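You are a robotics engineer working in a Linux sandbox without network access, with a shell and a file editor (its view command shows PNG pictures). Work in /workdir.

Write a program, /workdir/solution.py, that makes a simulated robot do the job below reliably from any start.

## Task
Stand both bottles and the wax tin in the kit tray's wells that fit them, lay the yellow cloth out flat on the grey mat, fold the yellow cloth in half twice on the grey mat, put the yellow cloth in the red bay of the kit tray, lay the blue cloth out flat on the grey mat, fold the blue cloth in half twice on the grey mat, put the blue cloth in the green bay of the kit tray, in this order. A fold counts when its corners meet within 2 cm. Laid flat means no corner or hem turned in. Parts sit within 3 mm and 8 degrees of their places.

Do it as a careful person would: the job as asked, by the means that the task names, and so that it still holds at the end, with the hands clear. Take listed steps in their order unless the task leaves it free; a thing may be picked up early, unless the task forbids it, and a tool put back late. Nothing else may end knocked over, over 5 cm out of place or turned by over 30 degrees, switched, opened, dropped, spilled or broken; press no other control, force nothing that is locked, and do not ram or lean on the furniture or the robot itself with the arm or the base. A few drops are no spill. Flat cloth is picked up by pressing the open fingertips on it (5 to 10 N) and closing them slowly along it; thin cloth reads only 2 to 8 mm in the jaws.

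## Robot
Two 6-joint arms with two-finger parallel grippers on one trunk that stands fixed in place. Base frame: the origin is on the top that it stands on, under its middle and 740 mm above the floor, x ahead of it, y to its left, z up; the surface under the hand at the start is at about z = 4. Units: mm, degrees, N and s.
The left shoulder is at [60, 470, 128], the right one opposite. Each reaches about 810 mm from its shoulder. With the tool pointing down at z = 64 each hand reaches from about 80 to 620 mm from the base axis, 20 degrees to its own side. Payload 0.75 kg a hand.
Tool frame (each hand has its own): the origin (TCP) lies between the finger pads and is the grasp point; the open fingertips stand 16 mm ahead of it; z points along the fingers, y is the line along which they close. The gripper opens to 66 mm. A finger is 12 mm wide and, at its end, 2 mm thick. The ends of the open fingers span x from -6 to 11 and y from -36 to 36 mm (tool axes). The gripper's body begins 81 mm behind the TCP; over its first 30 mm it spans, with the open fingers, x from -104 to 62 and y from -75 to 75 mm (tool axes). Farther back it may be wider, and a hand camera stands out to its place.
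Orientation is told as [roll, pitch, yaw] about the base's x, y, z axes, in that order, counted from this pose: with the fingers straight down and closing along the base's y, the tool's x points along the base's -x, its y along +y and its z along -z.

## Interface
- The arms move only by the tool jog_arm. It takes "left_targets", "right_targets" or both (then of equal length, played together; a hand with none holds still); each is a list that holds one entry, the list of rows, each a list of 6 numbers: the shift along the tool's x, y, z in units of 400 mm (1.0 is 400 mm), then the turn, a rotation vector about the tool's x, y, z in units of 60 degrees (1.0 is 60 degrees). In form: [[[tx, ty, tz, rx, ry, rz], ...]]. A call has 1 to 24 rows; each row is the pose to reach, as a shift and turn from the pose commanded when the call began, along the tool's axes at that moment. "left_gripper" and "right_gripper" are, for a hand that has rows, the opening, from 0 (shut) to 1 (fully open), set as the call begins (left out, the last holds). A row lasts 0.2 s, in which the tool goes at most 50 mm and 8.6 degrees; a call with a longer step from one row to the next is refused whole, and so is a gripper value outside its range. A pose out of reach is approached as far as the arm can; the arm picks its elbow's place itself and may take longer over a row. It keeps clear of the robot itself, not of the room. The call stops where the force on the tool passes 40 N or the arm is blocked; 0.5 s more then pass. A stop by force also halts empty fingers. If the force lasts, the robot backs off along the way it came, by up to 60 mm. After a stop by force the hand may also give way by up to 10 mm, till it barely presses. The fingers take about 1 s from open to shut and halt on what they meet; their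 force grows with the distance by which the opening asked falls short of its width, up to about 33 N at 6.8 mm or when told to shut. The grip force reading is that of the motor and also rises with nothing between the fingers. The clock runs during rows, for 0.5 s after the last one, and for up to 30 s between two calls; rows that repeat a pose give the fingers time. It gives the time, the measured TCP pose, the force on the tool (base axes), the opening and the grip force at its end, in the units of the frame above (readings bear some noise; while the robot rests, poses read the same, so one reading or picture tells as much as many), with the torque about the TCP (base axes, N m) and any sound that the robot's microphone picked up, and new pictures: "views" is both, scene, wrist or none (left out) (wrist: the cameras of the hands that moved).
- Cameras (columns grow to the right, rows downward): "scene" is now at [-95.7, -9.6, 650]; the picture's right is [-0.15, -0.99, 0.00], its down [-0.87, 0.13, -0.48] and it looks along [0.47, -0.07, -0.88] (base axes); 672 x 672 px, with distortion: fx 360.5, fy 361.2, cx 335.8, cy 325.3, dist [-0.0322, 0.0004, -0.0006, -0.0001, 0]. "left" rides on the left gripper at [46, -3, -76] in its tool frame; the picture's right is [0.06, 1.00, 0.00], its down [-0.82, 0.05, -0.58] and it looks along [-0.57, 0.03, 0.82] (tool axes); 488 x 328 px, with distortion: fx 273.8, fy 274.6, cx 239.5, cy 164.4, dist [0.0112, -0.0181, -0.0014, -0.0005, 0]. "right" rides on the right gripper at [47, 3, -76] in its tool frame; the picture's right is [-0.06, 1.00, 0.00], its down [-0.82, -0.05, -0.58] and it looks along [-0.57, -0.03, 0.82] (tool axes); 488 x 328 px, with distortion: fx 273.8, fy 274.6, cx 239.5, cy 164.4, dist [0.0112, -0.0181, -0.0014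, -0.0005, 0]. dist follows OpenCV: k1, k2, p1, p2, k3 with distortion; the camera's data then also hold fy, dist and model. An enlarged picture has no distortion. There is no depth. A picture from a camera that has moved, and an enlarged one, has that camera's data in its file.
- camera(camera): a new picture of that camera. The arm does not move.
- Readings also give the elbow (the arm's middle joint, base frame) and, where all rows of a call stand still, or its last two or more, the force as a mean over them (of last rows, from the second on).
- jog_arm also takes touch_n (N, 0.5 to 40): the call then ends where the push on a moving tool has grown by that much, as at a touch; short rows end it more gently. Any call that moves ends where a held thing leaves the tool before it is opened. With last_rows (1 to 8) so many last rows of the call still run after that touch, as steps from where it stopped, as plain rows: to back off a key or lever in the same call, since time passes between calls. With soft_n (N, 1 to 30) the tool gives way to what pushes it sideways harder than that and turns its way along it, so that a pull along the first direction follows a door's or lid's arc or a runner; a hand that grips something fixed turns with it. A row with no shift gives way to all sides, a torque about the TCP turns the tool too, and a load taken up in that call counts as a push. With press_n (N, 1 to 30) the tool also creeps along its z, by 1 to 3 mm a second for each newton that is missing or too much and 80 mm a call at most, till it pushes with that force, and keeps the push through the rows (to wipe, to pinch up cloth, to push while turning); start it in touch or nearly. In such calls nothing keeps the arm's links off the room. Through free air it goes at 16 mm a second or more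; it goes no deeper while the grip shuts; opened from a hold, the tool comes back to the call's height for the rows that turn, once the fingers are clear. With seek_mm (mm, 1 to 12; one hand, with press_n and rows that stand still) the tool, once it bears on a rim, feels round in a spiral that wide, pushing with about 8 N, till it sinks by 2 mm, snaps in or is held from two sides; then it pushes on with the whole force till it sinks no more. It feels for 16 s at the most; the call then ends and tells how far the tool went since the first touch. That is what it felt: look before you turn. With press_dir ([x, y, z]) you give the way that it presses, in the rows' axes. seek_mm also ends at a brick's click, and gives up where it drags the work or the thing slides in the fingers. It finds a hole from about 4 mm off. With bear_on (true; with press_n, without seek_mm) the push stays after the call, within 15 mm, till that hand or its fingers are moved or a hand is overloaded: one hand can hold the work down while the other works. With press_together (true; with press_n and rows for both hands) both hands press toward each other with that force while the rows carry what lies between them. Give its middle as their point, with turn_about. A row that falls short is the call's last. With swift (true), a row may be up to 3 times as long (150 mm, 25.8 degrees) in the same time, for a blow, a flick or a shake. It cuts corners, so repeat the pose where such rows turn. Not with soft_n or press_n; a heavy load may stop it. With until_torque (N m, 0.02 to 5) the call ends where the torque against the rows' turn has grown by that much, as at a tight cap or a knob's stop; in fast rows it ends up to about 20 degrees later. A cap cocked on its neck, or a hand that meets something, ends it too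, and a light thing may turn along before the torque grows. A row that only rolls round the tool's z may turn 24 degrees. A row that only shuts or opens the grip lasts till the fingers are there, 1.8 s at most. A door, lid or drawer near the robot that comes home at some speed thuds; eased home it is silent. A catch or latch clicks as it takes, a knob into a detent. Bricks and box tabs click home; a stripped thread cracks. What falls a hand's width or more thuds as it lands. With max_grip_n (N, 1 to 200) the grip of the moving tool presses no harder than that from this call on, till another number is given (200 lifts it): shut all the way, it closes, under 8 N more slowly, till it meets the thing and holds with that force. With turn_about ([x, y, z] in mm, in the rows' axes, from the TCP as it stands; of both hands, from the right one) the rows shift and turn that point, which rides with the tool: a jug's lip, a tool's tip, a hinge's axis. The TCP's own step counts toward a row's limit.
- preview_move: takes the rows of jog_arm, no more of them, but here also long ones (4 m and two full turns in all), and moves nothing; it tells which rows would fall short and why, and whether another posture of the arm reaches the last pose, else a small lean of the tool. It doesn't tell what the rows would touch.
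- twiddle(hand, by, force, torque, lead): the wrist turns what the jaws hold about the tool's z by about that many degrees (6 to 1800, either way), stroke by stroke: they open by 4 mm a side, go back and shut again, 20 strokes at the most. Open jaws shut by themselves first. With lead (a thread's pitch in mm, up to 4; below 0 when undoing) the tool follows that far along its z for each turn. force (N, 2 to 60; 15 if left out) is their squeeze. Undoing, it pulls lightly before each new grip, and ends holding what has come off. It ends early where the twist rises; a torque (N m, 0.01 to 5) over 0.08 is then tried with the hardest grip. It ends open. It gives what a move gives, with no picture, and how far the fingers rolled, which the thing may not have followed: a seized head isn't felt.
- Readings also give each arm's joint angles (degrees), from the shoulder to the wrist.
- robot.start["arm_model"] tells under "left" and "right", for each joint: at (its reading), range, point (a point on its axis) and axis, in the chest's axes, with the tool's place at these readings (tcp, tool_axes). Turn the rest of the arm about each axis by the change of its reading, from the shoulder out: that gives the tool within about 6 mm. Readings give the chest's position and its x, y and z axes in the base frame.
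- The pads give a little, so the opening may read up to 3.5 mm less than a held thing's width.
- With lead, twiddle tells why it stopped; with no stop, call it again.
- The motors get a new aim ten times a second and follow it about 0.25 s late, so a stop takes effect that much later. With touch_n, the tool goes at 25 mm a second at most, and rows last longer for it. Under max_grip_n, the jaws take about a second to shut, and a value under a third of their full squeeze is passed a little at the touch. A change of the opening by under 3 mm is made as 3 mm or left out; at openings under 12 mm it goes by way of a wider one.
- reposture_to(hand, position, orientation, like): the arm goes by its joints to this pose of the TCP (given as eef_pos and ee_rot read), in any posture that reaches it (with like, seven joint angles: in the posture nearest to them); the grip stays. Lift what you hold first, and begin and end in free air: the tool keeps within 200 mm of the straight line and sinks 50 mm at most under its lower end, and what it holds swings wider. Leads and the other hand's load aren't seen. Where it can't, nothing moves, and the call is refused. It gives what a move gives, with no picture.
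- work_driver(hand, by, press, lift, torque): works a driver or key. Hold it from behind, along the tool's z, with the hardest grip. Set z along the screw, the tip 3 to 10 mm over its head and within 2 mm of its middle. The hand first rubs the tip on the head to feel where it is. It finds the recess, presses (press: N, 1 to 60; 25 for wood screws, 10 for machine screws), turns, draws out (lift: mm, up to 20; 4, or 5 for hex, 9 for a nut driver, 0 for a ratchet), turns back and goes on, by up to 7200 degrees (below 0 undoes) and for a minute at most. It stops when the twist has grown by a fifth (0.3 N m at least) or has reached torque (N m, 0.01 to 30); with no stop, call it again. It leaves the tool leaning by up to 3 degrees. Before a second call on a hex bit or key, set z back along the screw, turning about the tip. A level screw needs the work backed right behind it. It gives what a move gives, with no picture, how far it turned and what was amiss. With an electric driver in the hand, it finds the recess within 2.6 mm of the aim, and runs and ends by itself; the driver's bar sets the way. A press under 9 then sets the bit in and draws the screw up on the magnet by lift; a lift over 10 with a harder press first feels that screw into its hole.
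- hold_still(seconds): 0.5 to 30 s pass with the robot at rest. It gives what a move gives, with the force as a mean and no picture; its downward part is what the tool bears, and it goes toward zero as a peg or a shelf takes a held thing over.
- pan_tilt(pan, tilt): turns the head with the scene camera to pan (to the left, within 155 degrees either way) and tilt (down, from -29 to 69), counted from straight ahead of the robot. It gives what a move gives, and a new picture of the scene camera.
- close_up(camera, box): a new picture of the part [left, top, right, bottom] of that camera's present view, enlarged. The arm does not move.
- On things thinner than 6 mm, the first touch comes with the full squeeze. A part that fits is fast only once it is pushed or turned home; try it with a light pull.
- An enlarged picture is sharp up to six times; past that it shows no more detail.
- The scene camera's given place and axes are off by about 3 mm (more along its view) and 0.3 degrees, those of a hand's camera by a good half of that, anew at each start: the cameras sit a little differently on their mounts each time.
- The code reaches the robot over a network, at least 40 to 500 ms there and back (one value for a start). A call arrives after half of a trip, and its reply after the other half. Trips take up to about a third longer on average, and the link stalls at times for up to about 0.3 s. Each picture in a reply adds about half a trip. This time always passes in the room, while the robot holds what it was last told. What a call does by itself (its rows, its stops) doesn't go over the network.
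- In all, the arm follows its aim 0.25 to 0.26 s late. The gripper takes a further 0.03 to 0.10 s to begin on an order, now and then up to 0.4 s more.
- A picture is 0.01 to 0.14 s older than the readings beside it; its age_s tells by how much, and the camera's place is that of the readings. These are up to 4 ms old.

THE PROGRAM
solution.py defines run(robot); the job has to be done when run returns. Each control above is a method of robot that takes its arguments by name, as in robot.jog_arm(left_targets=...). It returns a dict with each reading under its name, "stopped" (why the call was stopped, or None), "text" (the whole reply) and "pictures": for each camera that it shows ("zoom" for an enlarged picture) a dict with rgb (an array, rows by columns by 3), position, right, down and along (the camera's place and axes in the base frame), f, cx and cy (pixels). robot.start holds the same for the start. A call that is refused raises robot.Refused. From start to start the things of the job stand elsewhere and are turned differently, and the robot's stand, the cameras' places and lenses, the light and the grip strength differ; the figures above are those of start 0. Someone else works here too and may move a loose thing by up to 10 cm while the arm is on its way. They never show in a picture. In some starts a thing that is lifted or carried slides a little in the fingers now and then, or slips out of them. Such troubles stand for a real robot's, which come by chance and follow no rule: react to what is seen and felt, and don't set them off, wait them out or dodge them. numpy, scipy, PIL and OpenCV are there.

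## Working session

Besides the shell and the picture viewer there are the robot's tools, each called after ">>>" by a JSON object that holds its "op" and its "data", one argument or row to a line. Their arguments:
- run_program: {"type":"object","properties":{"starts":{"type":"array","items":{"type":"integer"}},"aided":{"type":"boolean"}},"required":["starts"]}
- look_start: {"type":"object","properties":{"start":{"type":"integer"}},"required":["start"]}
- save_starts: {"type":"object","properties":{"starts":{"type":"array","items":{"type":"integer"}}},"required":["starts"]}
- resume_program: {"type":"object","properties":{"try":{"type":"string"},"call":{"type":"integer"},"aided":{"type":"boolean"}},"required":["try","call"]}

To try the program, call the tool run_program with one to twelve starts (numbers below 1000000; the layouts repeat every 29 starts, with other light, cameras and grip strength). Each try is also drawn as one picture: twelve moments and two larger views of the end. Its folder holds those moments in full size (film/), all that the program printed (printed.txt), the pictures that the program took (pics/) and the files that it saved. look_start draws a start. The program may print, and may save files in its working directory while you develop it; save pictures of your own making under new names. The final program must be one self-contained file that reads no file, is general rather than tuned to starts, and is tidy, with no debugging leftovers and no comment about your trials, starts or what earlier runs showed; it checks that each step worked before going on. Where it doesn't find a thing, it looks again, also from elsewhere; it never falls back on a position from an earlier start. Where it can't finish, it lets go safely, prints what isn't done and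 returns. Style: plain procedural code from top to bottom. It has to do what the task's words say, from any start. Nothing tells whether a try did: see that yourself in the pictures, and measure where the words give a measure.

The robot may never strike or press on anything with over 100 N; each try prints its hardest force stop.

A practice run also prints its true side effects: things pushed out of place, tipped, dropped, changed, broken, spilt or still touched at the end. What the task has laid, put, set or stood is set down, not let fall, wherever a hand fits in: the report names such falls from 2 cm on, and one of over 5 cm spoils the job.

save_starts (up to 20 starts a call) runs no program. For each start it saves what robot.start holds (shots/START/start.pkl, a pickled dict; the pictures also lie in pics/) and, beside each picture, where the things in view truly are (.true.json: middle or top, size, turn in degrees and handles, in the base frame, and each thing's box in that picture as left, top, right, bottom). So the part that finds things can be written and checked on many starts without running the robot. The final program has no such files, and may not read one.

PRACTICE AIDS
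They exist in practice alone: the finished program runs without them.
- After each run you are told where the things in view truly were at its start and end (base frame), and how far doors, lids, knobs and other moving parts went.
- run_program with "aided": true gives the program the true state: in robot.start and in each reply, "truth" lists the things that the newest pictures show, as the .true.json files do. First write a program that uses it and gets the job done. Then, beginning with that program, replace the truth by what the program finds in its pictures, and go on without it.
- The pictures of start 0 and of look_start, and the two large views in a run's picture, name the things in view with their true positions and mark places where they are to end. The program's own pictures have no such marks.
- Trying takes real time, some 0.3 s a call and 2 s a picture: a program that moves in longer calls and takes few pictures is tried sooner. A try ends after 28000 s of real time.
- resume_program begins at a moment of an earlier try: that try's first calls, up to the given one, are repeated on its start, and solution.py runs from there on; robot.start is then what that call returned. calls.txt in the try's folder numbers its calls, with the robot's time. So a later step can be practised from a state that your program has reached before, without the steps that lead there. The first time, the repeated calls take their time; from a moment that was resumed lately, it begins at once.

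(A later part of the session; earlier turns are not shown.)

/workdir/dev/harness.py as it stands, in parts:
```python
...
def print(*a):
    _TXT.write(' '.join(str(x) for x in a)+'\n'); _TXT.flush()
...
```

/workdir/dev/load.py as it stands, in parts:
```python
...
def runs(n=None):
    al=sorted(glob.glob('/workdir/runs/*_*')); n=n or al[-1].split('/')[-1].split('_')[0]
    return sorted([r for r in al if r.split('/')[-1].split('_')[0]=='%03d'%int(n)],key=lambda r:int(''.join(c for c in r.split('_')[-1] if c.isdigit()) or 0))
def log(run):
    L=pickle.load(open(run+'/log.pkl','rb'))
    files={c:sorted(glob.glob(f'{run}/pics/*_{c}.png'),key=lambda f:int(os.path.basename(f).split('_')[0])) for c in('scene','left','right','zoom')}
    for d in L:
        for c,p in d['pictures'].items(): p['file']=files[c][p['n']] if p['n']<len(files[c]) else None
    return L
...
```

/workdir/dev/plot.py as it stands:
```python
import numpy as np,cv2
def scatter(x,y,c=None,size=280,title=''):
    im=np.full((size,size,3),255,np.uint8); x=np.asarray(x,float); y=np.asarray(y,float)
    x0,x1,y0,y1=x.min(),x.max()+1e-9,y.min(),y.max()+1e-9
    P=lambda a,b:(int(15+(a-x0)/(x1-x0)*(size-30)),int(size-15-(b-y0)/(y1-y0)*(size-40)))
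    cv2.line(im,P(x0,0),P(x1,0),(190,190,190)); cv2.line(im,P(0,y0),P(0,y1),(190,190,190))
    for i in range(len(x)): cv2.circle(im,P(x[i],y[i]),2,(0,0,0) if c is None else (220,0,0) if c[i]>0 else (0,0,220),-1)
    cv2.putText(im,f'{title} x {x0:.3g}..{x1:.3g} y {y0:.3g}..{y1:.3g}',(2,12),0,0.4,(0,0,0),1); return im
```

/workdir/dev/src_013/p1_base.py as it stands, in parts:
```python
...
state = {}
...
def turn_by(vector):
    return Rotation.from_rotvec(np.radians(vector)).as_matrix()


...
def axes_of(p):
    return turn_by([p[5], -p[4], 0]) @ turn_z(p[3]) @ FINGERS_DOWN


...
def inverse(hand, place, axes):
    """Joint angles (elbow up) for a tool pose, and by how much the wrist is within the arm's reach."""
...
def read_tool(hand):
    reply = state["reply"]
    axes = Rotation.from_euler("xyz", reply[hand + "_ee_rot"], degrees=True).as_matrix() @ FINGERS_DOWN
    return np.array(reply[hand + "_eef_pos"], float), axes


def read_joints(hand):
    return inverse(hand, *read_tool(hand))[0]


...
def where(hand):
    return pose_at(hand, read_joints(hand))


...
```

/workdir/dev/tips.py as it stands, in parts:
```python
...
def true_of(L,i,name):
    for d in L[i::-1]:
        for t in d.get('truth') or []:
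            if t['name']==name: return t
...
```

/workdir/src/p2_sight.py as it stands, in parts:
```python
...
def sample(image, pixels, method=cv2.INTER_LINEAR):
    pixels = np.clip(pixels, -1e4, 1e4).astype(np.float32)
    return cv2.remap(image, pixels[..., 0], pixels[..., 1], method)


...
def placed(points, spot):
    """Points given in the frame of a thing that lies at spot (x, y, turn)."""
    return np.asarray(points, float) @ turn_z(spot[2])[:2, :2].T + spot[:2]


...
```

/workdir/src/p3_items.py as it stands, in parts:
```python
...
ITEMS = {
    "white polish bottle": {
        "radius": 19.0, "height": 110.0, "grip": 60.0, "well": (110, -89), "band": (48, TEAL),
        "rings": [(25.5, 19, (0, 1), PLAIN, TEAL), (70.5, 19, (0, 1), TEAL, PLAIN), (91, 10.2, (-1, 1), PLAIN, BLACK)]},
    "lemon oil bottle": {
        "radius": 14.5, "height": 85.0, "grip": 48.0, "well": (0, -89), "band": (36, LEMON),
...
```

>>> {"op": "run_program", "data": {
  "starts": [1,24,13,28,8,26,14,10,34,46,49,51],
  "aided": true
}}

```text
start 1: the program ran to its end; ended at 114 s after 77 calls; force stops 0; side effects: none; picture: runs/018_start1/film.png
truly, at the start (base frame, mm): white polish bottle middle [180.0, -535.0, 55.0], turned 179.0 degrees; lemon oil bottle middle [386.0, -569.0, 43.0], turned -100.0 degrees; wax tin middle [266.0, -517.0, 17.0], turned 173.0 degrees; yellow cloth middle [287.0, 342.0, 17.0], its own corners [[278.0, 355.0, 1.0], [223.0, 269.0, 18.0], [318.0, 224.0, 1.0], [360.0, 449.0, 5.0]], 41% lying open; grey mat top [395.0, -10.0, 4.0], turned -90.0 degrees; red bay of the kit tray top [317.0, -297.0, 5.0], turned -90.0 degrees; blue cloth middle [554.0, 245.0, 14.0], its own corners [[470.0, 299.0, 1.0], [526.0,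 255.0, 1.0], [649.0, 195.0, 1.0], [645.0, 319.0, 1.0]], 30% lying open; green bay of the kit tray top [494.0, -297.0, 5.0], turned -90.0 degrees; kit tray middle [405.0, -330.0, 12.0], turned -90.0 degrees
truly, at the end (base frame, mm): white polish bottle middle [516.0, -421.0, 60.0], turned -149.0 degrees; lemon oil bottle middle [406.0, -419.0, 48.0], turned -74.0 degrees; wax tin middle [296.0, -419.0, 22.0], turned -163.0 degrees; yellow cloth middle [287.0, 342.0, 17.0], its own corners [[278.0, 355.0, 1.0], [223.0, 269.0, 18.0], [318.0, 224.0, 1.0], [360.0, 449.0, 5.0]], 41% lying open; grey mat top [395.0, -10.0, 4.0], turned -90.0 degrees; red bay of the kit tray top [317.0, -296.0, 5.0], turned -90.0 degrees; blue cloth middle [554.0, 245.0, 14.0], its own corners [[470.0, 299.0, 1.0], [526.0, 255.0, 1.0], [649.0, 195.0, 1.0], [645.0, 319.0, 1.0]], 30% lying open; green bay of the kit tray top [494.0, -296.0, 5.0], turned -90.0 degrees; kit tray middle [405.0, -330.0, 12.0], turned -90.0 degrees

start 24: the program ran to its end; ended at 125 s after 79 calls; force stops 0; side effects: none; picture: runs/018_start24/film.png
truly, at the start (base frame, mm): white polish bottle middle [291.0, -633.0, 55.0], turned 37.0 degrees; lemon oil bottle middle [462.0, -565.0, 43.0], turned 6.0 degrees; wax tin middle [80.0, -635.0, 17.0], turned -8.0 degrees; yellow cloth middle [211.0, 219.0, 15.0], its own corners [[205.0, 226.0, 1.0], [129.0, 142.0, 1.0], [218.0, 112.0, 1.0], [308.0, 313.0, 5.0]], 43% lying open; grey mat top [345.0, -60.0, 4.0], turned -90.0 degrees; red bay of the kit tray top [266.0, -347.0, 5.0], turned -90.0 degrees; blue cloth middle [441.0, 253.0, 15.0], its own corners [[354.0, 286.0, 1.0], [434.0, 237.0, 1.0], [548.0, 212.0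, 1.0], [452.0, 366.0, 1.0]], 32% lying open; green bay of the kit tray top [443.0, -347.0, 5.0], turned -90.0 degrees
truly, at the end (base frame, mm): white polish bottle middle [465.0, -470.0, 60.0], turned 72.0 degrees; lemon oil bottle middle [356.0, -470.0, 48.0], turned 19.0 degrees; wax tin middle [245.0, -470.0, 22.0], turned 74.0 degrees; yellow cloth middle [211.0, 219.0, 15.0], its own corners [[205.0, 226.0, 1.0], [129.0, 142.0, 1.0], [218.0, 112.0, 1.0], [308.0, 313.0, 5.0]], 43% lying open; grey mat top [345.0, -60.0, 4.0], turned -90.0 degrees; red bay of the kit tray top [266.0, -347.0, 5.0], turned -90.0 degrees; blue cloth middle [441.0, 253.0, 15.0], its own corners [[354.0, 286.0, 1.0], [434.0, 237.0, 1.0], [548.0, 212.0, 1.0], [452.0, 366.0, 1.0]], 32% lying open; green bay of the kit tray top [443.0, -347.0, 5.0], turned -90.0 degrees; kit tray middle [355.0, -380.0, 12.0], turned -90.0 degrees

start 13: the program ran to its end; ended at 115 s after 77 calls; force stops 0; side effects: none; picture: runs/018_start13/film.png
truly, at the start (base frame, mm): white polish bottle middle [220.0, -589.0, 55.0], turned -39.0 degrees; lemon oil bottle middle [290.0, -532.0, 43.0], turned -8.0 degrees; wax tin middle [329.0, -600.0, 17.0], turned 152.0 degrees; yellow cloth middle [273.0, 299.0, 15.0], its own corners [[258.0, 315.0, 1.0], [217.0, 215.0, 1.0], [292.0, 184.0, 11.0], [368.0, 399.0, 5.0]], 44% lying open; grey mat top [395.0, -10.0, 4.0], turned -90.0 degrees; red bay of the kit tray top [316.0, -297.0, 5.0], turned -90.0 degrees; blue cloth middle [520.0, 306.0, 16.0], its own corners [[442.0, 343.0, 2.0], [501.0, 289.0, 1.0], [606.0, 250.0, 1.0], [504.0, 292.0, 40.0]], 23% lying open; green bay of the kit tray top [493.0, -297.0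, 5.0], turned -90.0 degrees; kit tray middle [405.0, -330.0, 12.0], turned -90.0 degrees
truly, at the end (base frame, mm): white polish bottle middle [516.0, -420.0, 60.0], turned 3.0 degrees; lemon oil bottle middle [405.0, -421.0, 48.0], turned 15.0 degrees; wax tin middle [296.0, -420.0, 22.0], turned -171.0 degrees; yellow cloth middle [273.0, 299.0, 15.0], its own corners [[258.0, 315.0, 1.0], [217.0, 215.0, 1.0], [292.0, 184.0, 11.0], [368.0, 399.0, 5.0]], 44% lying open; grey mat top [395.0, -10.0, 4.0], turned -90.0 degrees; red bay of the kit tray top [316.0, -297.0, 5.0], turned -90.0 degrees; blue cloth middle [520.0, 306.0, 16.0], its own corners [[442.0, 343.0, 2.0], [501.0, 289.0, 1.0], [606.0, 250.0, 1.0], [504.0, 292.0, 40.0]], 23% lying open; green bay of the kit tray top [493.0, -297.0, 5.0], turned -90.0 degrees; kit tray middle [405.0, -330.0, 12.0], turned -90.0 degrees

start 28: the program ran to its end; ended at 116 s after 77 calls; force stops 0; side effects: none; picture: runs/018_start28/film.png
truly, at the start (base frame, mm): white polish bottle middle [399.0, -593.0, 55.0], turned -121.0 degrees; lemon oil bottle middle [642.0, -429.0, 43.0], turned -95.0 degrees; wax tin middle [546.0, -571.0, 17.0], turned -24.0 degrees; yellow cloth middle [313.0, 317.0, 15.0], its own corners [[288.0, 341.0, 1.0], [257.0, 246.0, 23.0], [313.0, 242.0, 3.0], [404.0, 380.0, 1.0]], 40% lying open; grey mat top [395.0, -10.0, 4.0], turned -90.0 degrees; red bay of the kit tray top [316.0, -297.0, 5.0], turned -90.0 degrees; blue cloth middle [543.0, 263.0, 15.0], its own corners [[450.0, 244.0, 1.0], [525.0, 243.0, 1.0], [660.0, 285.0, 1.0], [550.0, 374.0, 1.0]], 32% lying open; green bay of the kit tray top [493.0, -297.0, 5.0], turned -90.0 degrees
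truly, at the end (base frame, mm): white polish bottle middle [516.0, -419.0, 60.0], turned -94.0 degrees; lemon oil bottle middle [405.0, -420.0, 48.0], turned -91.0 degrees; wax tin middle [296.0, -420.0, 22.0], turned -1.0 degrees; yellow cloth middle [313.0, 317.0, 15.0], its own corners [[288.0, 341.0, 1.0], [257.0, 246.0, 23.0], [313.0, 242.0, 3.0], [404.0, 380.0, 1.0]], 40% lying open; grey mat top [395.0, -10.0, 4.0], turned -90.0 degrees; red bay of the kit tray top [317.0, -297.0, 5.0], turned -90.0 degrees; blue cloth middle [543.0, 263.0, 15.0], its own corners [[450.0, 244.0, 1.0], [525.0, 243.0, 1.0], [660.0, 285.0, 1.0], [550.0, 374.0, 1.0]], 32% lying open; green bay of the kit tray top [494.0, -297.0, 5.0], turned -90.0 degrees; kit tray middle [405.0, -330.0, 12.0], turned -90.0 degrees

start 8: the program ran to its end; ended at 350 s after 171 calls; force stops 0; side effects: none; picture: runs/018_start8/film.png
truly, at the start (base frame, mm): white polish bottle middle [208.0, -515.0, 55.0], turned -150.0 degrees; lemon oil bottle middle [462.0, -502.0, 43.0], turned -141.0 degrees; wax tin middle [396.0, -630.0, 17.0], turned 77.0 degrees; yellow cloth middle [284.0, 319.0, 15.0], its own corners [[275.0, 334.0, 1.0], [227.0, 229.0, 1.0], [318.0, 206.0, 1.0], [369.0, 426.0, 5.0]], 43% lying open; grey mat top [395.0, -10.0, 4.0], turned -90.0 degrees; red bay of the kit tray top [316.0, -297.0, 5.0], turned -90.0 degrees; blue cloth middle [571.0, 243.0, 14.0], its own corners [[478.0, 259.0, 1.0], [556.0, 231.0, 1.0], [678.0, 226.0, 1.0], [621.0, 344.0, 1.0]], 31% lying open; green bay of the kit tray top [493.0, -297.0, 5.0], turned -90.0 degrees; kit tray middle [405.0, -330.0, 12.0], turned -90.0 degrees
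truly, at the end (base frame, mm): white polish bottle middle [596.0, -689.0, 19.0], turned -68.0 degrees; lemon oil bottle middle [411.0, -393.0, 48.0], turned -140.0 degrees; wax tin middle [301.0, -392.0, 22.0], turned 118.0 degrees; yellow cloth middle [284.0, 319.0, 15.0], its own corners [[275.0, 334.0, 1.0], [227.0, 229.0, 1.0], [318.0, 206.0, 1.0], [369.0, 426.0, 5.0]], 43% lying open; grey mat top [395.0, -10.0, 4.0], turned -90.0 degrees; red bay of the kit tray top [323.0, -270.0, 5.0], turned -90.0 degrees; blue cloth middle [571.0, 243.0, 14.0], its own corners [[478.0, 259.0, 1.0], [556.0, 231.0, 1.0], [678.0, 226.0, 1.0], [621.0, 344.0, 1.0]], 31% lying open; green bay of the kit tray top [500.0, -270.0, 5.0], turned -90.0 degrees; kit tray middle [411.0, -303.0, 12.0], turned -90.0 degrees

start 26: the program ran to its end; ended at 137 s after 77 calls; force stops 0; side effects: none; picture: runs/018_start26/film.png
truly, at the start (base frame, mm): white polish bottle middle [251.0, -604.0, 55.0], turned -172.0 degrees; lemon oil bottle middle [423.0, -511.0, 43.0], turned 176.0 degrees; wax tin middle [237.0, -514.0, 17.0], turned -80.0 degrees; yellow cloth middle [246.0, 266.0, 15.0], its own corners [[222.0, 265.0, 1.0], [205.0, 177.0, 1.0], [290.0, 170.0, 26.0], [304.0, 363.0, 1.0]], 41% lying open; grey mat top [395.0, -10.0, 4.0], turned -90.0 degrees; red bay of the kit tray top [316.0, -297.0, 5.0], turned -90.0 degrees; blue cloth middle [545.0, 269.0, 15.0], its own corners [[463.0, 317.0, 1.0], [522.0, 273.0, 1.0], [653.0, 218.0, 1.0], [618.0, 349.0, 1.0]], 31% lying open; green bay of the kit tray top [493.0, -297.0, 5.0], turned -90.0 degrees; kit tray middle [405.0, -330.0, 12.0], turned -90.0 degrees
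truly, at the end (base frame, mm): white polish bottle middle [516.0, -420.0, 60.0], turned -131.0 degrees; lemon oil bottle middle [406.0, -420.0, 48.0], turned -169.0 degrees; wax tin middle [296.0, -420.0, 22.0], turned -54.0 degrees; yellow cloth middle [246.0, 266.0, 15.0], its own corners [[222.0, 265.0, 1.0], [205.0, 177.0, 1.0], [290.0, 170.0, 26.0], [304.0, 363.0, 1.0]], 41% lying open; grey mat top [395.0, -10.0, 4.0], turned -90.0 degrees; red bay of the kit tray top [317.0, -297.0, 5.0], turned -90.0 degrees; blue cloth middle [545.0, 269.0, 15.0], its own corners [[463.0, 317.0, 1.0], [522.0, 273.0, 1.0], [653.0, 218.0, 1.0], [618.0, 349.0, 1.0]], 31% lying open; green bay of the kit tray top [494.0, -297.0, 5.0], turned -90.0 degrees; kit tray middle [405.0, -330.0, 12.0], turned -90.0 degrees

start 14: the program ran to its end; ended at 130 s after 77 calls; force stops 0; side effects: none; picture: runs/018_start14/film.png
truly, at the start (base frame, mm): white polish bottle middle [304.0, -510.0, 55.0], turned -163.0 degrees; lemon oil bottle middle [645.0, -479.0, 43.0], turned -46.0 degrees; wax tin middle [391.0, -517.0, 17.0], turned 105.0 degrees; yellow cloth middle [293.0, 279.0, 17.0], its own corners [[267.0, 314.0, 3.0], [214.0, 245.0, 11.0], [300.0, 170.0, 29.0], [387.0, 344.0, 6.0]], 34% lying open; grey mat top [395.0, -10.0, 4.0], turned -90.0 degrees; red bay of the kit tray top [316.0, -297.0, 5.0], turned -90.0 degrees; blue cloth middle [546.0, 258.0, 14.0], its own corners [[462.0, 303.0, 1.0], [519.0, 263.0, 1.0], [629.0, 185.0, 2.0], [550.0, 251.0, 18.0]], 30% lying open; green bay of the kit tray top [493.0, -297.0, 5.0], turned -90.0 degrees
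truly, at the end (base frame, mm): white polish bottle middle [516.0, -419.0, 60.0], turned -148.0 degrees; lemon oil bottle middle [405.0, -419.0, 48.0], turned -36.0 degrees; wax tin middle [296.0, -420.0, 22.0], turned 125.0 degrees; yellow cloth middle [293.0, 279.0, 17.0], its own corners [[267.0, 314.0, 3.0], [214.0, 245.0, 11.0], [300.0, 170.0, 29.0], [387.0, 344.0, 6.0]], 34% lying open; grey mat top [395.0, -10.0, 4.0], turned -90.0 degrees; red bay of the kit tray top [316.0, -297.0, 5.0], turned -90.0 degrees; blue cloth middle [546.0, 258.0, 14.0], its own corners [[462.0, 303.0, 1.0], [519.0, 263.0, 1.0], [629.0, 185.0, 2.0], [550.0, 251.0, 18.0]], 30% lying open; green bay of the kit tray top [493.0, -297.0, 5.0], turned -90.0 degrees; kit tray middle [405.0, -330.0, 12.0], turned -90.0 degrees

start 10: the program ran to its end; ended at 123 s after 77 calls; force stops 0; side effects: none; picture: runs/018_start10/film.png
truly, at the start (base frame, mm): white polish bottle middle [352.0, -521.0, 55.0], turned 57.0 degrees; lemon oil bottle middle [366.0, -592.0, 43.0], turned 113.0 degrees; wax tin middle [572.0, -540.0, 17.0], turned -10.0 degrees; yellow cloth middle [265.0, 297.0, 19.0], its own corners [[269.0, 308.0, 1.0], [197.0, 236.0, 1.0], [241.0, 198.0, 1.0], [374.0, 306.0, 3.0]], 33% lying open; grey mat top [395.0, -10.0, 4.0], turned -90.0 degrees; red bay of the kit tray top [316.0, -297.0, 5.0], turned -90.0 degrees; blue cloth middle [519.0, 340.0, 16.0], its own corners [[428.0, 351.0, 1.0], [500.0, 332.0, 1.0], [613.0, 303.0, 1.0], [548.0, 346.0, 26.0]], 25% lying open; green bay of the kit tray top [493.0, -297.0, 5.0], turned -90.0 degrees; kit tray middle [405.0, -330.0, 12.0], turned -90.0 degrees
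truly, at the end (base frame, mm): white polish bottle middle [516.0, -419.0, 60.0], turned 88.0 degrees; lemon oil bottle middle [406.0, -419.0, 48.0], turned 143.0 degrees; wax tin middle [296.0, -419.0, 22.0], turned 5.0 degrees; yellow cloth middle [265.0, 297.0, 19.0], its own corners [[269.0, 308.0, 1.0], [197.0, 236.0, 1.0], [241.0, 198.0, 1.0], [374.0, 306.0, 3.0]], 33% lying open; grey mat top [395.0, -10.0, 4.0], turned -90.0 degrees; red bay of the kit tray top [317.0, -296.0, 5.0], turned -90.0 degrees; blue cloth middle [519.0, 340.0, 16.0], its own corners [[428.0, 351.0, 1.0], [500.0, 332.0, 1.0], [613.0, 303.0, 1.0], [548.0, 346.0, 26.0]], 25% lying open; green bay of the kit tray top [494.0, -296.0, 5.0], turned -90.0 degrees; kit tray middle [406.0, -330.0, 12.0], turned -90.0 degrees

start 34: the program ran to its end; ended at 205 s after 121 calls; force stops 0; side effects: none; picture: runs/018_start34/film.png
truly, at the start (base frame, mm): white polish bottle middle [129.0, -585.0, 55.0], turned -157.0 degrees; lemon oil bottle middle [321.0, -529.0, 43.0], turned -172.0 degrees; wax tin middle [471.0, -537.0, 17.0], turned 169.0 degrees; yellow cloth middle [137.0, 248.0, 16.0], its own corners [[136.0, 261.0, 1.0], [64.0, 190.0, 21.0], [114.0, 141.0, 6.0], [254.0, 308.0, 2.0]], 40% lying open; grey mat top [295.0, -10.0, 4.0], turned -90.0 degrees; red bay of the kit tray top [216.0, -297.0, 5.0], turned -90.0 degrees; blue cloth middle [465.0, 251.0, 14.0], its own corners [[390.0, 305.0, 1.0], [450.0, 246.0, 1.0], [547.0, 201.0, 1.0], [549.0, 335.0, 1.0]], 31% lying open; green bay of the kit tray top [393.0, -297.0, 5.0], turned -90.0 degrees; kit tray middle [305.0, -330.0, 12.0], turned -90.0 degrees
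truly, at the end (base frame, mm): white polish bottle middle [418.0, -418.0, 60.0], turned -92.0 degrees; lemon oil bottle middle [307.0, -418.0, 48.0], turned -149.0 degrees; wax tin middle [197.0, -419.0, 22.0], turned -169.0 degrees; yellow cloth middle [137.0, 248.0, 16.0], its own corners [[136.0, 261.0, 1.0], [64.0, 190.0, 21.0], [114.0, 141.0, 6.0], [254.0, 308.0, 2.0]], 40% lying open; grey mat top [295.0, -10.0, 4.0], turned -90.0 degrees; red bay of the kit tray top [219.0, -295.0, 5.0], turned -90.0 degrees; blue cloth middle [465.0, 251.0, 14.0], its own corners [[390.0, 305.0, 1.0], [450.0, 246.0, 1.0], [547.0, 201.0, 1.0], [549.0, 335.0, 1.0]], 31% lying open; green bay of the kit tray top [396.0, -295.0, 5.0], turned -90.0 degrees; kit tray middle [308.0, -329.0, 12.0], turned -90.0 degrees

start 46: the program ran to its end; ended at 134 s after 77 calls; force stops 0; side effects: none; picture: runs/018_start46/film.png
truly, at the start (base frame, mm): white polish bottle middle [212.0, -498.0, 55.0], turned 177.0 degrees; lemon oil bottle middle [401.0, -567.0, 43.0], turned 147.0 degrees; wax tin middle [512.0, -588.0, 17.0], turned -54.0 degrees; yellow cloth middle [265.0, 265.0, 17.0], its own corners [[260.0, 268.0, 6.0], [202.0, 200.0, 8.0], [380.0, 186.0, 1.0], [310.0, 384.0, 3.0]], 44% lying open; grey mat top [395.0, -10.0, 4.0], turned -90.0 degrees; red bay of the kit tray top [317.0, -297.0, 5.0], turned -90.0 degrees; blue cloth middle [559.0, 259.0, 14.0], its own corners [[470.0, 262.0, 1.0], [539.0, 251.0, 1.0], [660.0, 229.0, 1.0], [599.0, 368.0, 1.0]], 31% lying open; green bay of the kit tray top [494.0, -297.0, 5.0], turned -90.0 degrees; kit tray middle [405.0, -330.0, 12.0], turned -90.0 degrees
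truly, at the end (base frame, mm): white polish bottle middle [516.0, -420.0, 60.0], turned -166.0 degrees; lemon oil bottle middle [406.0, -421.0, 48.0], turned 171.0 degrees; wax tin middle [295.0, -421.0, 22.0], turned -27.0 degrees; yellow cloth middle [265.0, 265.0, 17.0], its own corners [[260.0, 268.0, 6.0], [202.0, 200.0, 8.0], [380.0, 186.0, 1.0], [310.0, 384.0, 3.0]], 44% lying open; grey mat top [395.0, -10.0, 4.0], turned -90.0 degrees; red bay of the kit tray top [317.0, -297.0, 5.0], turned -90.0 degrees; blue cloth middle [559.0, 259.0, 14.0], its own corners [[470.0, 262.0, 1.0], [539.0, 251.0, 1.0], [660.0, 229.0, 1.0], [599.0, 368.0, 1.0]], 31% lying open; green bay of the kit tray top [494.0, -297.0, 5.0], turned -90.0 degrees; kit tray middle [405.0, -330.0, 12.0], turned -90.0 degrees

start 49: the program ran to its end; ended at 126 s after 77 calls; force stops 0; side effects: none; picture: runs/018_start49/film.png
truly, at the start (base frame, mm): white polish bottle middle [473.0, -546.0, 55.0], turned 60.0 degrees; lemon oil bottle middle [273.0, -523.0, 43.0], turned 104.0 degrees; wax tin middle [291.0, -631.0, 17.0], turned 109.0 degrees; yellow cloth middle [295.0, 266.0, 13.0], its own corners [[274.0, 288.0, 1.0], [206.0, 199.0, 2.0], [308.0, 142.0, 8.0], [383.0, 300.0, 1.0]], 46% lying open; grey mat top [395.0, -10.0, 4.0], turned -90.0 degrees; red bay of the kit tray top [316.0, -297.0, 5.0], turned -90.0 degrees; blue cloth middle [549.0, 322.0, 14.0], its own corners [[464.0, 313.0, 1.0], [540.0, 304.0, 1.0], [669.0, 346.0, 2.0], [570.0, 426.0, 2.0]], 30% lying open; green bay of the kit tray top [493.0, -297.0, 5.0], turned -90.0 degrees; kit tray middle [405.0, -330.0, 12.0], turned -90.0 degrees
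truly, at the end (base frame, mm): white polish bottle middle [515.0, -419.0, 60.0], turned 77.0 degrees; lemon oil bottle middle [405.0, -419.0, 48.0], turned 125.0 degrees; wax tin middle [295.0, -419.0, 22.0], turned 156.0 degrees; yellow cloth middle [295.0, 266.0, 13.0], its own corners [[274.0, 288.0, 1.0], [206.0, 199.0, 2.0], [308.0, 142.0, 8.0], [383.0, 300.0, 1.0]], 46% lying open; grey mat top [395.0, -10.0, 4.0], turned -90.0 degrees; red bay of the kit tray top [316.0, -296.0, 5.0], turned -90.0 degrees; blue cloth middle [549.0, 322.0, 14.0], its own corners [[464.0, 313.0, 1.0], [540.0, 304.0, 1.0], [669.0, 346.0, 2.0], [570.0, 426.0, 2.0]], 30% lying open; green bay of the kit tray top [493.0, -297.0, 5.0], turned -90.0 degrees; kit tray middle [405.0, -330.0, 12.0], turned -90.0 degrees

start 51: the program ran to its end; ended at 183 s after 143 calls; force stops 0; side effects: none; picture: runs/018_start51/film.png
truly, at the start (base frame, mm): white polish bottle middle [226.0, -610.0, 55.0], turned 67.0 degrees; lemon oil bottle middle [460.0, -612.0, 43.0], turned 111.0 degrees; wax tin middle [330.0, -631.0, 17.0], turned 150.0 degrees; yellow cloth middle [206.0, 195.0, 17.0], its own corners [[212.0, 196.0, 1.0], [148.0, 108.0, 1.0], [247.0, 93.0, 8.0], [287.0, 298.0, 5.0]], 38% lying open; grey mat top [345.0, -60.0, 4.0], turned -90.0 degrees; red bay of the kit tray top [267.0, -347.0, 5.0], turned -90.0 degrees; blue cloth middle [495.0, 240.0, 15.0], its own corners [[413.0, 293.0, 1.0], [477.0, 244.0, 1.0], [605.0, 187.0, 1.0], [565.0, 323.0, 1.0]], 32% lying open; green bay of the kit tray top [444.0, -347.0, 5.0], turned -90.0 degrees; kit tray middle [355.0, -380.0, 12.0], turned -90.0 degrees
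truly, at the end (base frame, mm): white polish bottle middle [471.0, -468.0, 60.0], turned 107.0 degrees; lemon oil bottle middle [362.0, -467.0, 48.0], turned 130.0 degrees; wax tin middle [250.0, -468.0, 34.0], turned -177.0 degrees; yellow cloth middle [206.0, 195.0, 17.0], its own corners [[212.0, 196.0, 1.0], [148.0, 108.0, 1.0], [247.0, 93.0, 8.0], [287.0, 298.0, 5.0]], 38% lying open; grey mat top [345.0, -60.0, 4.0], turned -90.0 degrees; red bay of the kit tray top [273.0, -344.0, 5.0], turned -90.0 degrees; blue cloth middle [495.0, 240.0, 15.0], its own corners [[413.0, 293.0, 1.0], [477.0, 244.0, 1.0], [605.0, 187.0, 1.0], [565.0, 323.0, 1.0]], 32% lying open; green bay of the kit tray top [450.0, -345.0, 5.0], turned -90.0 degrees; kit tray middle [362.0, -378.0, 12.0], turned -90.0 degrees
```

```bash
cd /workdir; c() { sed 's/^ *//; s/\. / /g; s/\.\]/]/g; s/  */ /g; s/\[ /[/g; s/\.0//g; s/np.float64//g; s/array//g; s/np.float32//g'; }; for s in 8 34 51; do echo "== $s"; grep -E "^   [A-Z]|STOP" runs/018_start$s/log.txt | grep -v STAGE | c | cut -c1-170 | head -24; done; grep -h "FOUND" runs/018_*/log.txt | c | sed 's/(\[[^]]*\])//g' | head -14; cat runs/018_start8/log.txt | sed -n 18,42p | c | cut -c1-200
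```

```text
== 8
FOUND [('white', ([204.1, -511.6, 0 ]), (0.8)), ('lemon', ([459.1, -499.1, 0 ]), (0.8)), ('wax t', ([390.6, -625.3, 0 ]), (0.52))]
TRAY [-0.1 0 0 ] 251
#26 stand_items>stand_item>carry_item>move t=49.4 w=2 |r n3 [200.7 -510.8 109.3 -16.2 -0.8 0.2] F[0.5, 0.7, 0.2] g20.3/32.3 STOP stopped in row 3 (right hand): the held t
OVER [3.5 -0.8 87.2] 2.25 0.27 [1.5 -2.1 4.6 0.3 0.5 -0.1]
#32 stand_items>stand_item>insert_item>move t=59.3 w=3 right:12 |r n4 [512.5 -377.3 97.9 8.7 -3.2 1.7] F[-1.6, -0.4, -0.7] g0/24.7 STOP stopped in row 4 (right hand): the
TRAY [6.2 0 0.2] 89
TRAY [6.2 26.9 0 ] 262
OVER [-3.1 0.4 64 ] -0.75 0.52 [0.1 1.5 5.7 0 0.3 0.2]
TRAY [0.1 -0 -0 ] 246
OVER [7.4 0.4 41.2] -3.375 0.73 [0.1 -0.2 6.1 -0.1 0.2 0.1]
TRAY [-0.1 -0 -0 ] 254
INWELL white polish bottle [-2.5 9.4] 23 0.1
INWELL lemon oil bottle [-0.3 1.6] 5 0.45
INWELL wax tin [-0.3 -1.2] 5 0.51
INWELL white polish bottle [-14.4 24.7] 23 0.13
INWELL lemon oil bottle [0 0.3] 5 0.46
INWELL wax tin [2.2 -1.6] 5 0.46
FOUND [('white', None, 0.3)]
TRAY [0.1 0 -0 ] 245
INWELL white polish bottle [-3.1 9.1] 23 0.1
INWELL lemon oil bottle [-0.3 1.2] 5 0.45
INWELL wax tin [2.2 -5.6] 23 0.75
INWELL white polish bottle [-14.1 24.4] 23 0.13
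INWELL lemon oil bottle [0 0.3] 5 0.45
== 34
FOUND [('white', ([134.7, -583.8, 0 ]), (0.74)), ('lemon', ([326.2, -527.2, 0 ]), (0.79)), ('wax t', ([478.1, -535 , 0 ]), (0.55))]
TRAY [-0 0 0] 280
OVER [-1.1 -0.6 60 ] 0 0.49 [0.2 -0.2 3.7 0.1 -0.1 0 ]
TRAY [0 0 -0] 272
OVER [-0.1 -0.6 48.7] -0.375 0.55 [-0.5 0.7 2.9 0.3 -0 0.1]
TRAY [-0 0 -0] 268
OVER [4.7 -0.4 36 ] -1.875 0.75 [0 0.7 3.2 -0.3 -0.1 -0.2]
TRAY [3.4 1.5 -0.1] 265
INWELL white polish bottle [0.3 -0.3] 5 0.41
INWELL lemon oil bottle [0.3 0 ] 5 0.44
INWELL wax tin [-2.2 -7.2] 23 0.77
INWELL white polish bottle [0 -0.3] 5 0.42
INWELL lemon oil bottle [0 0] 5 0.39
INWELL wax tin [-4.7 -4.1] 23 0.54
FOUND [('wax t', ([192.5, -409.1, 23 ]), (0.69))]
TRAY [0.1 -0 -0 ] 265
OVER [1.4 -0.2 35 ] -0.75 0.77 [0.6 0 3.4 0.4 0.1 0.1]
TRAY [-0.7 -0.1 0 ] 266
INWELL white polish bottle [0 -0.3] 5 0.44
INWELL lemon oil bottle [-0.3 0.3] 5 0.46
INWELL wax tin [0.9 -7.2] 23 0.79
INWELL white polish bottle [0 0] 5 0.38
INWELL lemon oil bottle [0 0] 5 0.37
INWELL wax tin [0.9 -0.9] 5 0.54
== 51
FOUND [('white', ([225 , -607.5, 0 ]), (0.85)), ('lemon', ([459.1, -609.1, 0 ]), (0.8)), ('wax t', ([330.3, -629.4, 0 ]), (0.56))]
TRAY [0.1 -0 -0 ] 284
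OVER [-1.7 0 59.5] 0.375 0.54 [-0.2 1.9 2.7 0.1 -0.1 0.3]
TRAY [0 0 0] 281
OVER [-0.1 0 48.2] -0.375 0.59 [0.2 0.3 3.8 -0.3 -0.3 0.1]
TRAY [-0 0 0] 275
OVER [7.1 0.4 36.9] 3.375 0.65 [5.4 -0.1 8.2 -0.1 0.7 0.1]
TRAY [0.9 0.2 0 ] 258
OVER [9.1 0.8 33.2] 3.375 0.56 [0.3 -0.2 3.6 -0.2 0 -0.2]
TRAY [1.1 0.1 0 ] 260
OVER [7.9 -0.8 35 ] 3 0.44 [0.7 -0 4.5 0.1 0.1 0 ]
TRAY [0.1 0 0 ] 261
OVER [11.2 0.9 31.2] 0.375 0.44 [-0.2 1.7 3.9 0.2 -0.1 -0.2]
TRAY [0.7 0 0 ] 260
OVER [11.2 1.1 30 ] 0 0.37 [-1.1 0.7 3.6 -0.1 -0.1 0 ]
TRAY [3.8 1.9 -0.3] 260
OVER [11.2 -0.4 32.7] 0.375 0.41 [0.5 -1.2 3.1 0.5 0.1 0.1]
TRAY [0.2 -0.2 0 ] 272
INWELL white polish bottle [-0.6 -0.6] 5 0.57
INWELL lemon oil bottle [0.9 0.6] 5 0.51
INWELL wax tin [-16.9 -1.6] 23 0.41
INWELL white polish bottle [-0.3 -1.2] 5 0.59
INWELL lemon oil bottle [0.9 0.3] 5 0.53
INWELL wax tin [-16.2 -1.9] 23 0.36
FOUND [('white', , (0.75)), ('lemon', , (0.78)), ('wax t', , (0.55))]
FOUND [('white', , (0.78)), ('lemon', , (0.78)), ('wax t', , (0.42))]
FOUND [('white', , (0.82)), ('lemon', , (0.8)), ('wax t', , (0.46))]
FOUND [('white', , (0.68)), ('lemon', , (0.78)), ('wax t', , (0.57))]
FOUND [('white', , (0.81)), ('lemon', , (0.77)), ('wax t', , (0.46))]
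FOUND [('white', , (0.77)), ('lemon', , (0.8)), ('wax t', , (0.53))]
FOUND [('white', , (0.62)), ('lemon', , (0.79)), ('wax t', , (0.47))]
FOUND [('white', , (0.74)), ('lemon', , (0.79)), ('wax t', , (0.55))]
FOUND [('wax t', , (0.69))]
FOUND [('white', , (0.75)), ('lemon', , (0.82)), ('wax t', , (0.46))]
FOUND [('white', , (0.8)), ('lemon', , (0.74)), ('wax t', , (0.52))]
FOUND [('white', , (0.85)), ('lemon', , (0.8)), ('wax t', , (0.56))]
FOUND [('wax t', , (0.41))]
FOUND [('wax t', , (0.41))]
#18 stand_items>find_items>item_views>scene_zoom close_up t=None w=2 zoom:2
FOUND [('white', ([204.1, -511.6, 0 ]), (0.8)), ('lemon', ([459.1, -499.1, 0 ]), (0.8)), ('wax t', ([390.6, -625.3, 0 ]), (0.52))]
#19 stand_items>stand_item>locate_tray>scene_zoom close_up t=None w=4 zoom:3
TRAY [-0.1 0 0 ] 251
#20 stand_items>stand_item>take_item>travel t=39 w=2 |r n4 [203.5 -512.8 175.5 -15.7 0.8 0.6] F[4.7, -1.1, 3.5] g66.1/0.1
#21 stand_items>stand_item>take_item>move t=40.3 w=2 right:7 |r n3 [182.7 -504.6 155 -16.4 -0.2 0.4] F[3.7, -1.6, 4] g66.1/0.1
STAGE 154 [-0.3 -0.3 0 ] 0.5
#22 stand_items>stand_item>take_item>move t=42 w=2 right:8 |r n3 [202.6 -512.4 137.6 -16.2 0.7 -0.3] F[-0.9, 0.5, 3.9] g66.1/0.1
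STAGE 136 [0.3 0.3 0 ] 0.39
#23 stand_items>stand_item>take_item>move t=44.1 w=3 right:9 |r n5 [206.5 -510.6 72.4 -15.8 -0.2 -0.1] F[-0.5, -0.2, 4.1] g66.1/0.1
STAGE 72 [0.3 0 0 ] 0.61
#24 stand_items>stand_item>take_item>move t=45.7 w=2 right:10 |r n2 [204.3 -511.9 60.6 -16.3 0.2 0.1] F[-0.1, 0, 3.8] g66.1/0.1
STAGE 60 [0.3 -0.3 0 ] 0.67
#25 stand_items>stand_item>take_item>stay t=47.9 w=2 |r n1 [203.6 -511.6 59.6 -16.3 -0.1 0.2] F[4.9, -0.7, 2.5] g36.8/33.2
#26 stand_items>stand_item>carry_item>move t=49.4 w=2 |r n3 [200.7 -510.8 109.3 -16.2 -0.8 0.2] F[0.5, 0.7, 0.2] g20.3/32.3 STOP stopped in row 3 (right hand): the held thing left the tool; the comman
#27 stand_items>stand_item>carry_item>move t=50.3 w=2 |r n1 [201.5 -511.2 110 -16.3 -0.7 0.2] F[-2.9, 0.4, -0.3] g19.9/32.7
#28 stand_items>stand_item>carry_item>move t=53.8 w=5 right:11 |r n14 [512.7 -439.8 113.7 4.6 -0.2 -1.2] F[-10.5, -7.5, -2.7] g20.3/33.4
#29 stand_item>insert_item>descend>move t=55.3 w=3 |r n2 [519.6 -425.8 129.9 6.6 -1.8 -1.2] F[-12.5, -9.5, -3.1] g21.7/33.6
#30 stand_item>insert_item>descend>move t=56.2 w=2 |r n1 [522 -419.5 127.8 7 -1.4 -0.6] F[0.8, -8.7, 6] g22.8/33.4
#31 stand_item>insert_item>descend>move t=57.2 w=1 |r n2 [519.9 -418.2 114.7 7 -1.7 -0.4] F[5.8, -9.9, 8.4] g23.4/32.4
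OVER [3.5 -0.8 87.2] 2.25 0.27 [1.5 -2.1 4.6 0.3 0.5 -0.1]
#32 stand_items>stand_item>insert_item>move t=59.3 w=3 right:12 |r n4 [512.5 -377.3 97.9 8.7 -3.2 1.7] F[-1.6, -0.4, -0.7] g0/24.7 STOP stopped in row 4 (right hand): the held thing left the tool; the
#33 stand_item>insert_item>press>stay t=61.4 w=2 |r n7 [512.3 -377.7 83.3 8.6 -2.6 1.8] F[1, 0.1, 2.9] g0/24.7
#34 stand_items>stand_item>stay t=63.5 w=2 |r n2 [511.9 -377.1 82.7 8.6 -2.6 1.9] F[2, 0.7, 3.4] g54.2/0.1
#35 stand_items>stand_item>clear_of_items>move t=64.9 w=1 |r n4 [510.7 -378.1 150.6 9 -4.5 1.7] F[2.4, 0.8, -4.3] g54.2/0.1
```

```bash
cd /workdir; cat > dev/tr.py <<'E'
from tips import *
# tr.py run start name from to : truth of an item at each picture
r=[r for r in runs(sys.argv[1]) if r.endswith('t'+sys.argv[2])][0]; L=log(r); name=[n for n in ITEMS if sys.argv[3] in n][0]; last=None
for i,d in enumerate(L):
    if int(sys.argv[4])<=i<=int(sys.argv[5]) and 'right' in d['pictures']:
        st=pickle.loads(d['state']); state.update(st); state['reply']=d; p=where('right'); t=true_of(L,i,name); q=np.array(t['centre'])+st['shift']; T=true_of(L,i,'kit tray')
        w=placed(ITEMS[name]['well'],np.r_[np.array(T['centre'])[:2]+st['shift'][:2],T['yaw']+90])
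        print(i,[x for x in d['stack'] if x not in('move','follow','stay')][-1][:8],'inhand',(axes_of(p).T@(q-p[:3])).round(1),'towell',(q[:2]-w).round(1),'z',t['foot_top_z'],'tilt',t['tilt'],'gap',d['right_finger_gap'],'lean',p[4:].round(1))
E
python3 dev/tr.py 18 34 tin 60 110; python3 dev/tr.py 18 51 tin 58 90
```

```text
63 carry_it inhand [ 4.2  0.2 20.1] towell [ 4. -4.] z [53.0, 89.0] tilt 2 gap 48.5 lean [ 2.4 -0.2]
67 insert_i inhand [ 3.1  0.7 20. ] towell [-2. -1.] z [10.0, 55.0] tilt 12 gap 48.5 lean [1.8 0.6]
74 in_wells inhand [-40.3  78.9 253.4] towell [-1. -1.] z [5.0, 50.0] tilt 13 gap 65.9 lean [-3.6 -3.6]
76 in_wells inhand [  0.5  31.9 258.9] towell [-1. -1.] z [5.0, 50.0] tilt 13 gap 65.9 lean [-4.8 -1.7]
81 take_ite inhand [-28.5 -11.1  75.1] towell [-1. -1.] z [5.0, 50.0] tilt 13 gap 65.9 lean [-0.3  0. ]
82 take_ite inhand [-28.6 -11.1  74.9] towell [-1. -1.] z [5.0, 50.0] tilt 13 gap 65.9 lean [-0.3  0. ]
83 take_ite inhand [-28.9 -11.   74.7] towell [-1. -1.] z [5.0, 50.0] tilt 13 gap 65.9 lean [-0.4 -0. ]
84 take_ite inhand [-29.1 -11.2  74.6] towell [-1. -1.] z [5.0, 50.0] tilt 13 gap 65.9 lean [-0.4 -0. ]
89 take_ite inhand [-29.9  -1.1  79.6] towell [-1. -1.] z [5.0, 50.0] tilt 13 gap 65.5 lean [0.6 0.1]
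90 take_ite inhand [-26.   -1.3  76.5] towell [-1. -1.] z [5.0, 50.0] tilt 13 gap 65.5 lean [0.9 0.3]
91 take_ite inhand [-11.4  -0.3  43.8] towell [-1. -1.] z [5.0, 50.0] tilt 13 gap 65.5 lean [-0.   0.1]
92 take_ite inhand [-10.   -0.2  32.4] towell [-1. -1.] z [5.0, 50.0] tilt 13 gap 65.5 lean [0.1 0.2]
97 take_ite inhand [-35.2  -3.6  80.5] towell [ 0. -1.] z [5.0, 39.0] tilt 0 gap 65.9 lean [-0.1  0. ]
100 take_ite inhand [-17.8   2.4  66.3] towell [ 0. -1.] z [5.0, 39.0] tilt 0 gap 65.9 lean [0.5 0.2]
101 take_ite inhand [ 1.3  0.3 43.3] towell [ 0. -1.] z [5.0, 39.0] tilt 0 gap 65.9 lean [0.3 0. ]
102 take_ite inhand [ 1.5  0.9 31.6] towell [ 0. -1.] z [5.0, 39.0] tilt 0 gap 65.9 lean [0.2 0. ]
103 take_ite inhand [ 1.8  0.8 19.5] towell [ 0. -1.] z [5.0, 39.0] tilt 0 gap 65.9 lean [ 0.  -0.1]
107 carry_it inhand [ 0.9  0.9 19.4] towell [4. 3.] z [54.0, 89.0] tilt 1 gap 48.3 lean [0.6 0.2]
58 take_ite inhand [ 2.4 -2.5 31.6] towell [  85. -162.] z [0.0, 34.0] tilt 0 gap 65.9 lean [-0.2  0. ]
59 take_ite inhand [ 8.3 -1.7 23. ] towell [  85. -162.] z [0.0, 34.0] tilt 0 gap 65.9 lean [ 0.9 -0.6]
63 carry_it inhand [ 7.4 -0.2 22.1] towell [-2. -3.] z [51.0, 86.0] tilt 1 gap 48.3 lean [ 1.2 -1. ]
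67 insert_i inhand [ 6.1  0.4 19.7] towell [ 3. -1.] z [14.0, 59.0] tilt 14 gap 48.3 lean [-2.8 -0.2]
68 insert_i inhand [ 5.3  0.9 19.9] towell [-4.  2.] z [40.0, 84.0] tilt 13 gap 48.3 lean [-4.7 -0.1]
73 insert_i inhand [ 5.5 -0.  18. ] towell [ 4. -1.] z [11.0, 61.0] tilt 22 gap 48.3 lean [-3.1  0. ]
74 insert_i inhand [ 6.1  0.6 18.3] towell [-1.  0.] z [34.0, 83.0] tilt 21 gap 48.3 lean [-4.7  0.1]
79 insert_i inhand [ 6.3  0.7 18. ] towell [6. 0.] z [12.0, 63.0] tilt 23 gap 48.3 lean [-2.7 -0.1]
80 insert_i inhand [ 6.2  0.3 18.1] towell [0. 0.] z [38.0, 88.0] tilt 22 gap 48.3 lean [-4. -0.]
85 insert_i inhand [ 7.1  0.2 15.8] towell [ 3. -1.] z [9.0, 63.0] tilt 28 gap 48.3 lean [0.5 0. ]
86 insert_i inhand [ 6.6  0.  15.7] towell [-3. -1.] z [34.0, 87.0] tilt 26 gap 48.3 lean [-2.  0.]
```

```bash
cd /workdir; cat > dev/t17.py <<'E'
from tips import *
import plot
rows=[]
for r in runs(18):
    L=log(r); state.update(pickle.loads(L[20]['state'])); state['reply']=L[0]; P,A=read_tool('right'); qprev=None; X=[]
    for i,d in enumerate(L):
        if d['what']!='jog_arm' or 'right_targets' not in d['args']: continue
        if d['stopped'] or 'press_n' in d['args']: break
        row=np.array(d['args']['right_targets'][0][-1]); P,A=P+A@row[:3]*400,A@turn_by(row[3:]*60)
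        state['reply']=d; q=read_joints('right'); qc=inverse('right',P,A)[0]
        if qprev is not None: X.append(np.r_[q-qprev,qc-q,qc-cprev,np.linalg.norm(read_tool('right')[0][:2]-[60,-470])])
        qprev,cprev=q,qc
    X=np.array(X); out=[]
    for j in range(6):
        up=X[X[:,j]>1,6+j]; dn=X[X[:,j]<-1,6+j]; out.append('%5.2f±%.2f(%.2f)'%((np.median(up)+np.median(dn))/2,(np.median(up)-np.median(dn))/2,(up.std()+dn.std())/2))
    print(r[-7:],*out)
    if r.endswith('t51'): print(X[-8:,:18].round(1))
E
python3 dev/t17.py
```

```text
_start1 -0.26±0.17(0.20)  0.09±0.22(0.32) -0.21±0.49(0.22)  0.38±0.30(0.41)  0.19±0.28(0.28) -0.15±0.14(0.18)
_start8  0.37±-0.08(0.26) -0.04±0.50(0.38) -0.31±0.48(0.39) -0.28±0.13(0.13)  0.32±0.04(0.20)  0.19±0.47(0.10)
start10  0.42±-0.10(0.31) -0.26±0.50(0.34) -0.17±0.56(0.44) -0.46±0.20(0.21) -0.04±0.23(0.25)  0.39±0.44(0.26)
start13  0.33±-0.11(0.21) -0.29±0.42(0.28) -0.12±0.41(0.46) -0.40±0.12(0.21) -0.11±0.33(0.31)  0.40±0.37(0.23)
start14 -0.35±0.25(0.16) -0.12±0.33(0.34) -0.36±0.52(0.29)  0.71±0.16(0.13)  0.00±0.16(0.13) -0.34±0.16(0.14)
start24 -0.47±0.20(0.56) -0.39±0.42(0.35) -0.56±0.63(0.43)  0.85±0.22(0.14) -0.10±0.16(0.26) -0.43±0.17(0.55)
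start26  0.31±-0.25(0.31) -0.18±0.50(0.23) -0.35±0.37(0.25) -0.39±0.15(0.33)  0.14±0.17(0.21)  0.15±0.41(0.38)
start28 -0.64±0.43(0.35) -0.51±0.56(0.32) -0.22±0.36(0.29)  0.98±0.28(0.04)  0.20±0.19(0.17) -0.59±0.12(0.36)
start34 -0.35±0.28(0.29) -0.21±0.18(0.38) -0.22±0.55(0.18)  0.63±0.23(0.11) -0.14±0.27(0.15) -0.31±0.18(0.33)
start46  0.15±0.08(0.26)  0.03±0.28(0.30) -0.45±0.54(0.25) -0.26±0.09(0.23)  0.07±0.24(0.25)  0.23±0.38(0.27)
start49  0.09±-0.02(0.23) -0.18±0.50(0.36) -0.12±0.59(0.32) -0.26±-0.03(0.23)  0.08±0.34(0.19)  0.04±0.37(0.26)
start51  0.12±0.27(0.36) -0.27±0.26(0.19) -0.09±0.48(0.41) -0.17±0.23(0.17) -0.14±0.29(0.38)  0.13±0.26(0.48)
[[  0.1   0.2   0.1  -0.1  -0.1   0.4   0.2   0.   -0.   -0.9  -0.2   0.5   0.    0.    0.    0.    0.    0. ]
 [ -0.1  -5.5  -5.5   0.   11.9  -0.4   0.4  -0.7  -1.1  -0.8   0.7   0.8   0.2  -6.3  -6.6   0.1  12.9  -0.1]
 [  0.   -0.8  -1.4   0.    1.5   0.3   0.5  -0.6  -0.8  -0.9   0.    0.8   0.1  -0.7  -1.1  -0.    0.9   0.3]
 [ 40.2  34.9 -39.   -0.8   3.6  -0.1   0.5  -0.2   0.2  -0.8  -0.4   0.3  40.2  35.3 -38.   -0.7   3.2  -0.6]
 [  0.6   0.7   1.2   0.2  -1.8  -0.1   0.2  -0.2   1.2  -0.1  -1.    0.1   0.2   0.7   2.2   0.8  -2.4  -0.4]
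 [ -0.1   0.4   1.8   0.8  -1.9  -0.5  -0.   -0.1   1.2  -0.3  -1.1   0.3  -0.3   0.5   1.8   0.6  -2.   -0.3]
 [ -0.    0.6   0.8   0.1  -1.3   0.2  -0.2  -0.2   1.   -0.6  -1.    0.4  -0.2   0.6   0.6  -0.2  -1.2   0.2]
 [ -0.2   0.7   1.3  -0.1  -2.1   0.1  -0.1  -0.    0.7  -0.8  -0.8   0.4  -0.2   0.9   1.   -0.3  -1.9   0.1]]
```

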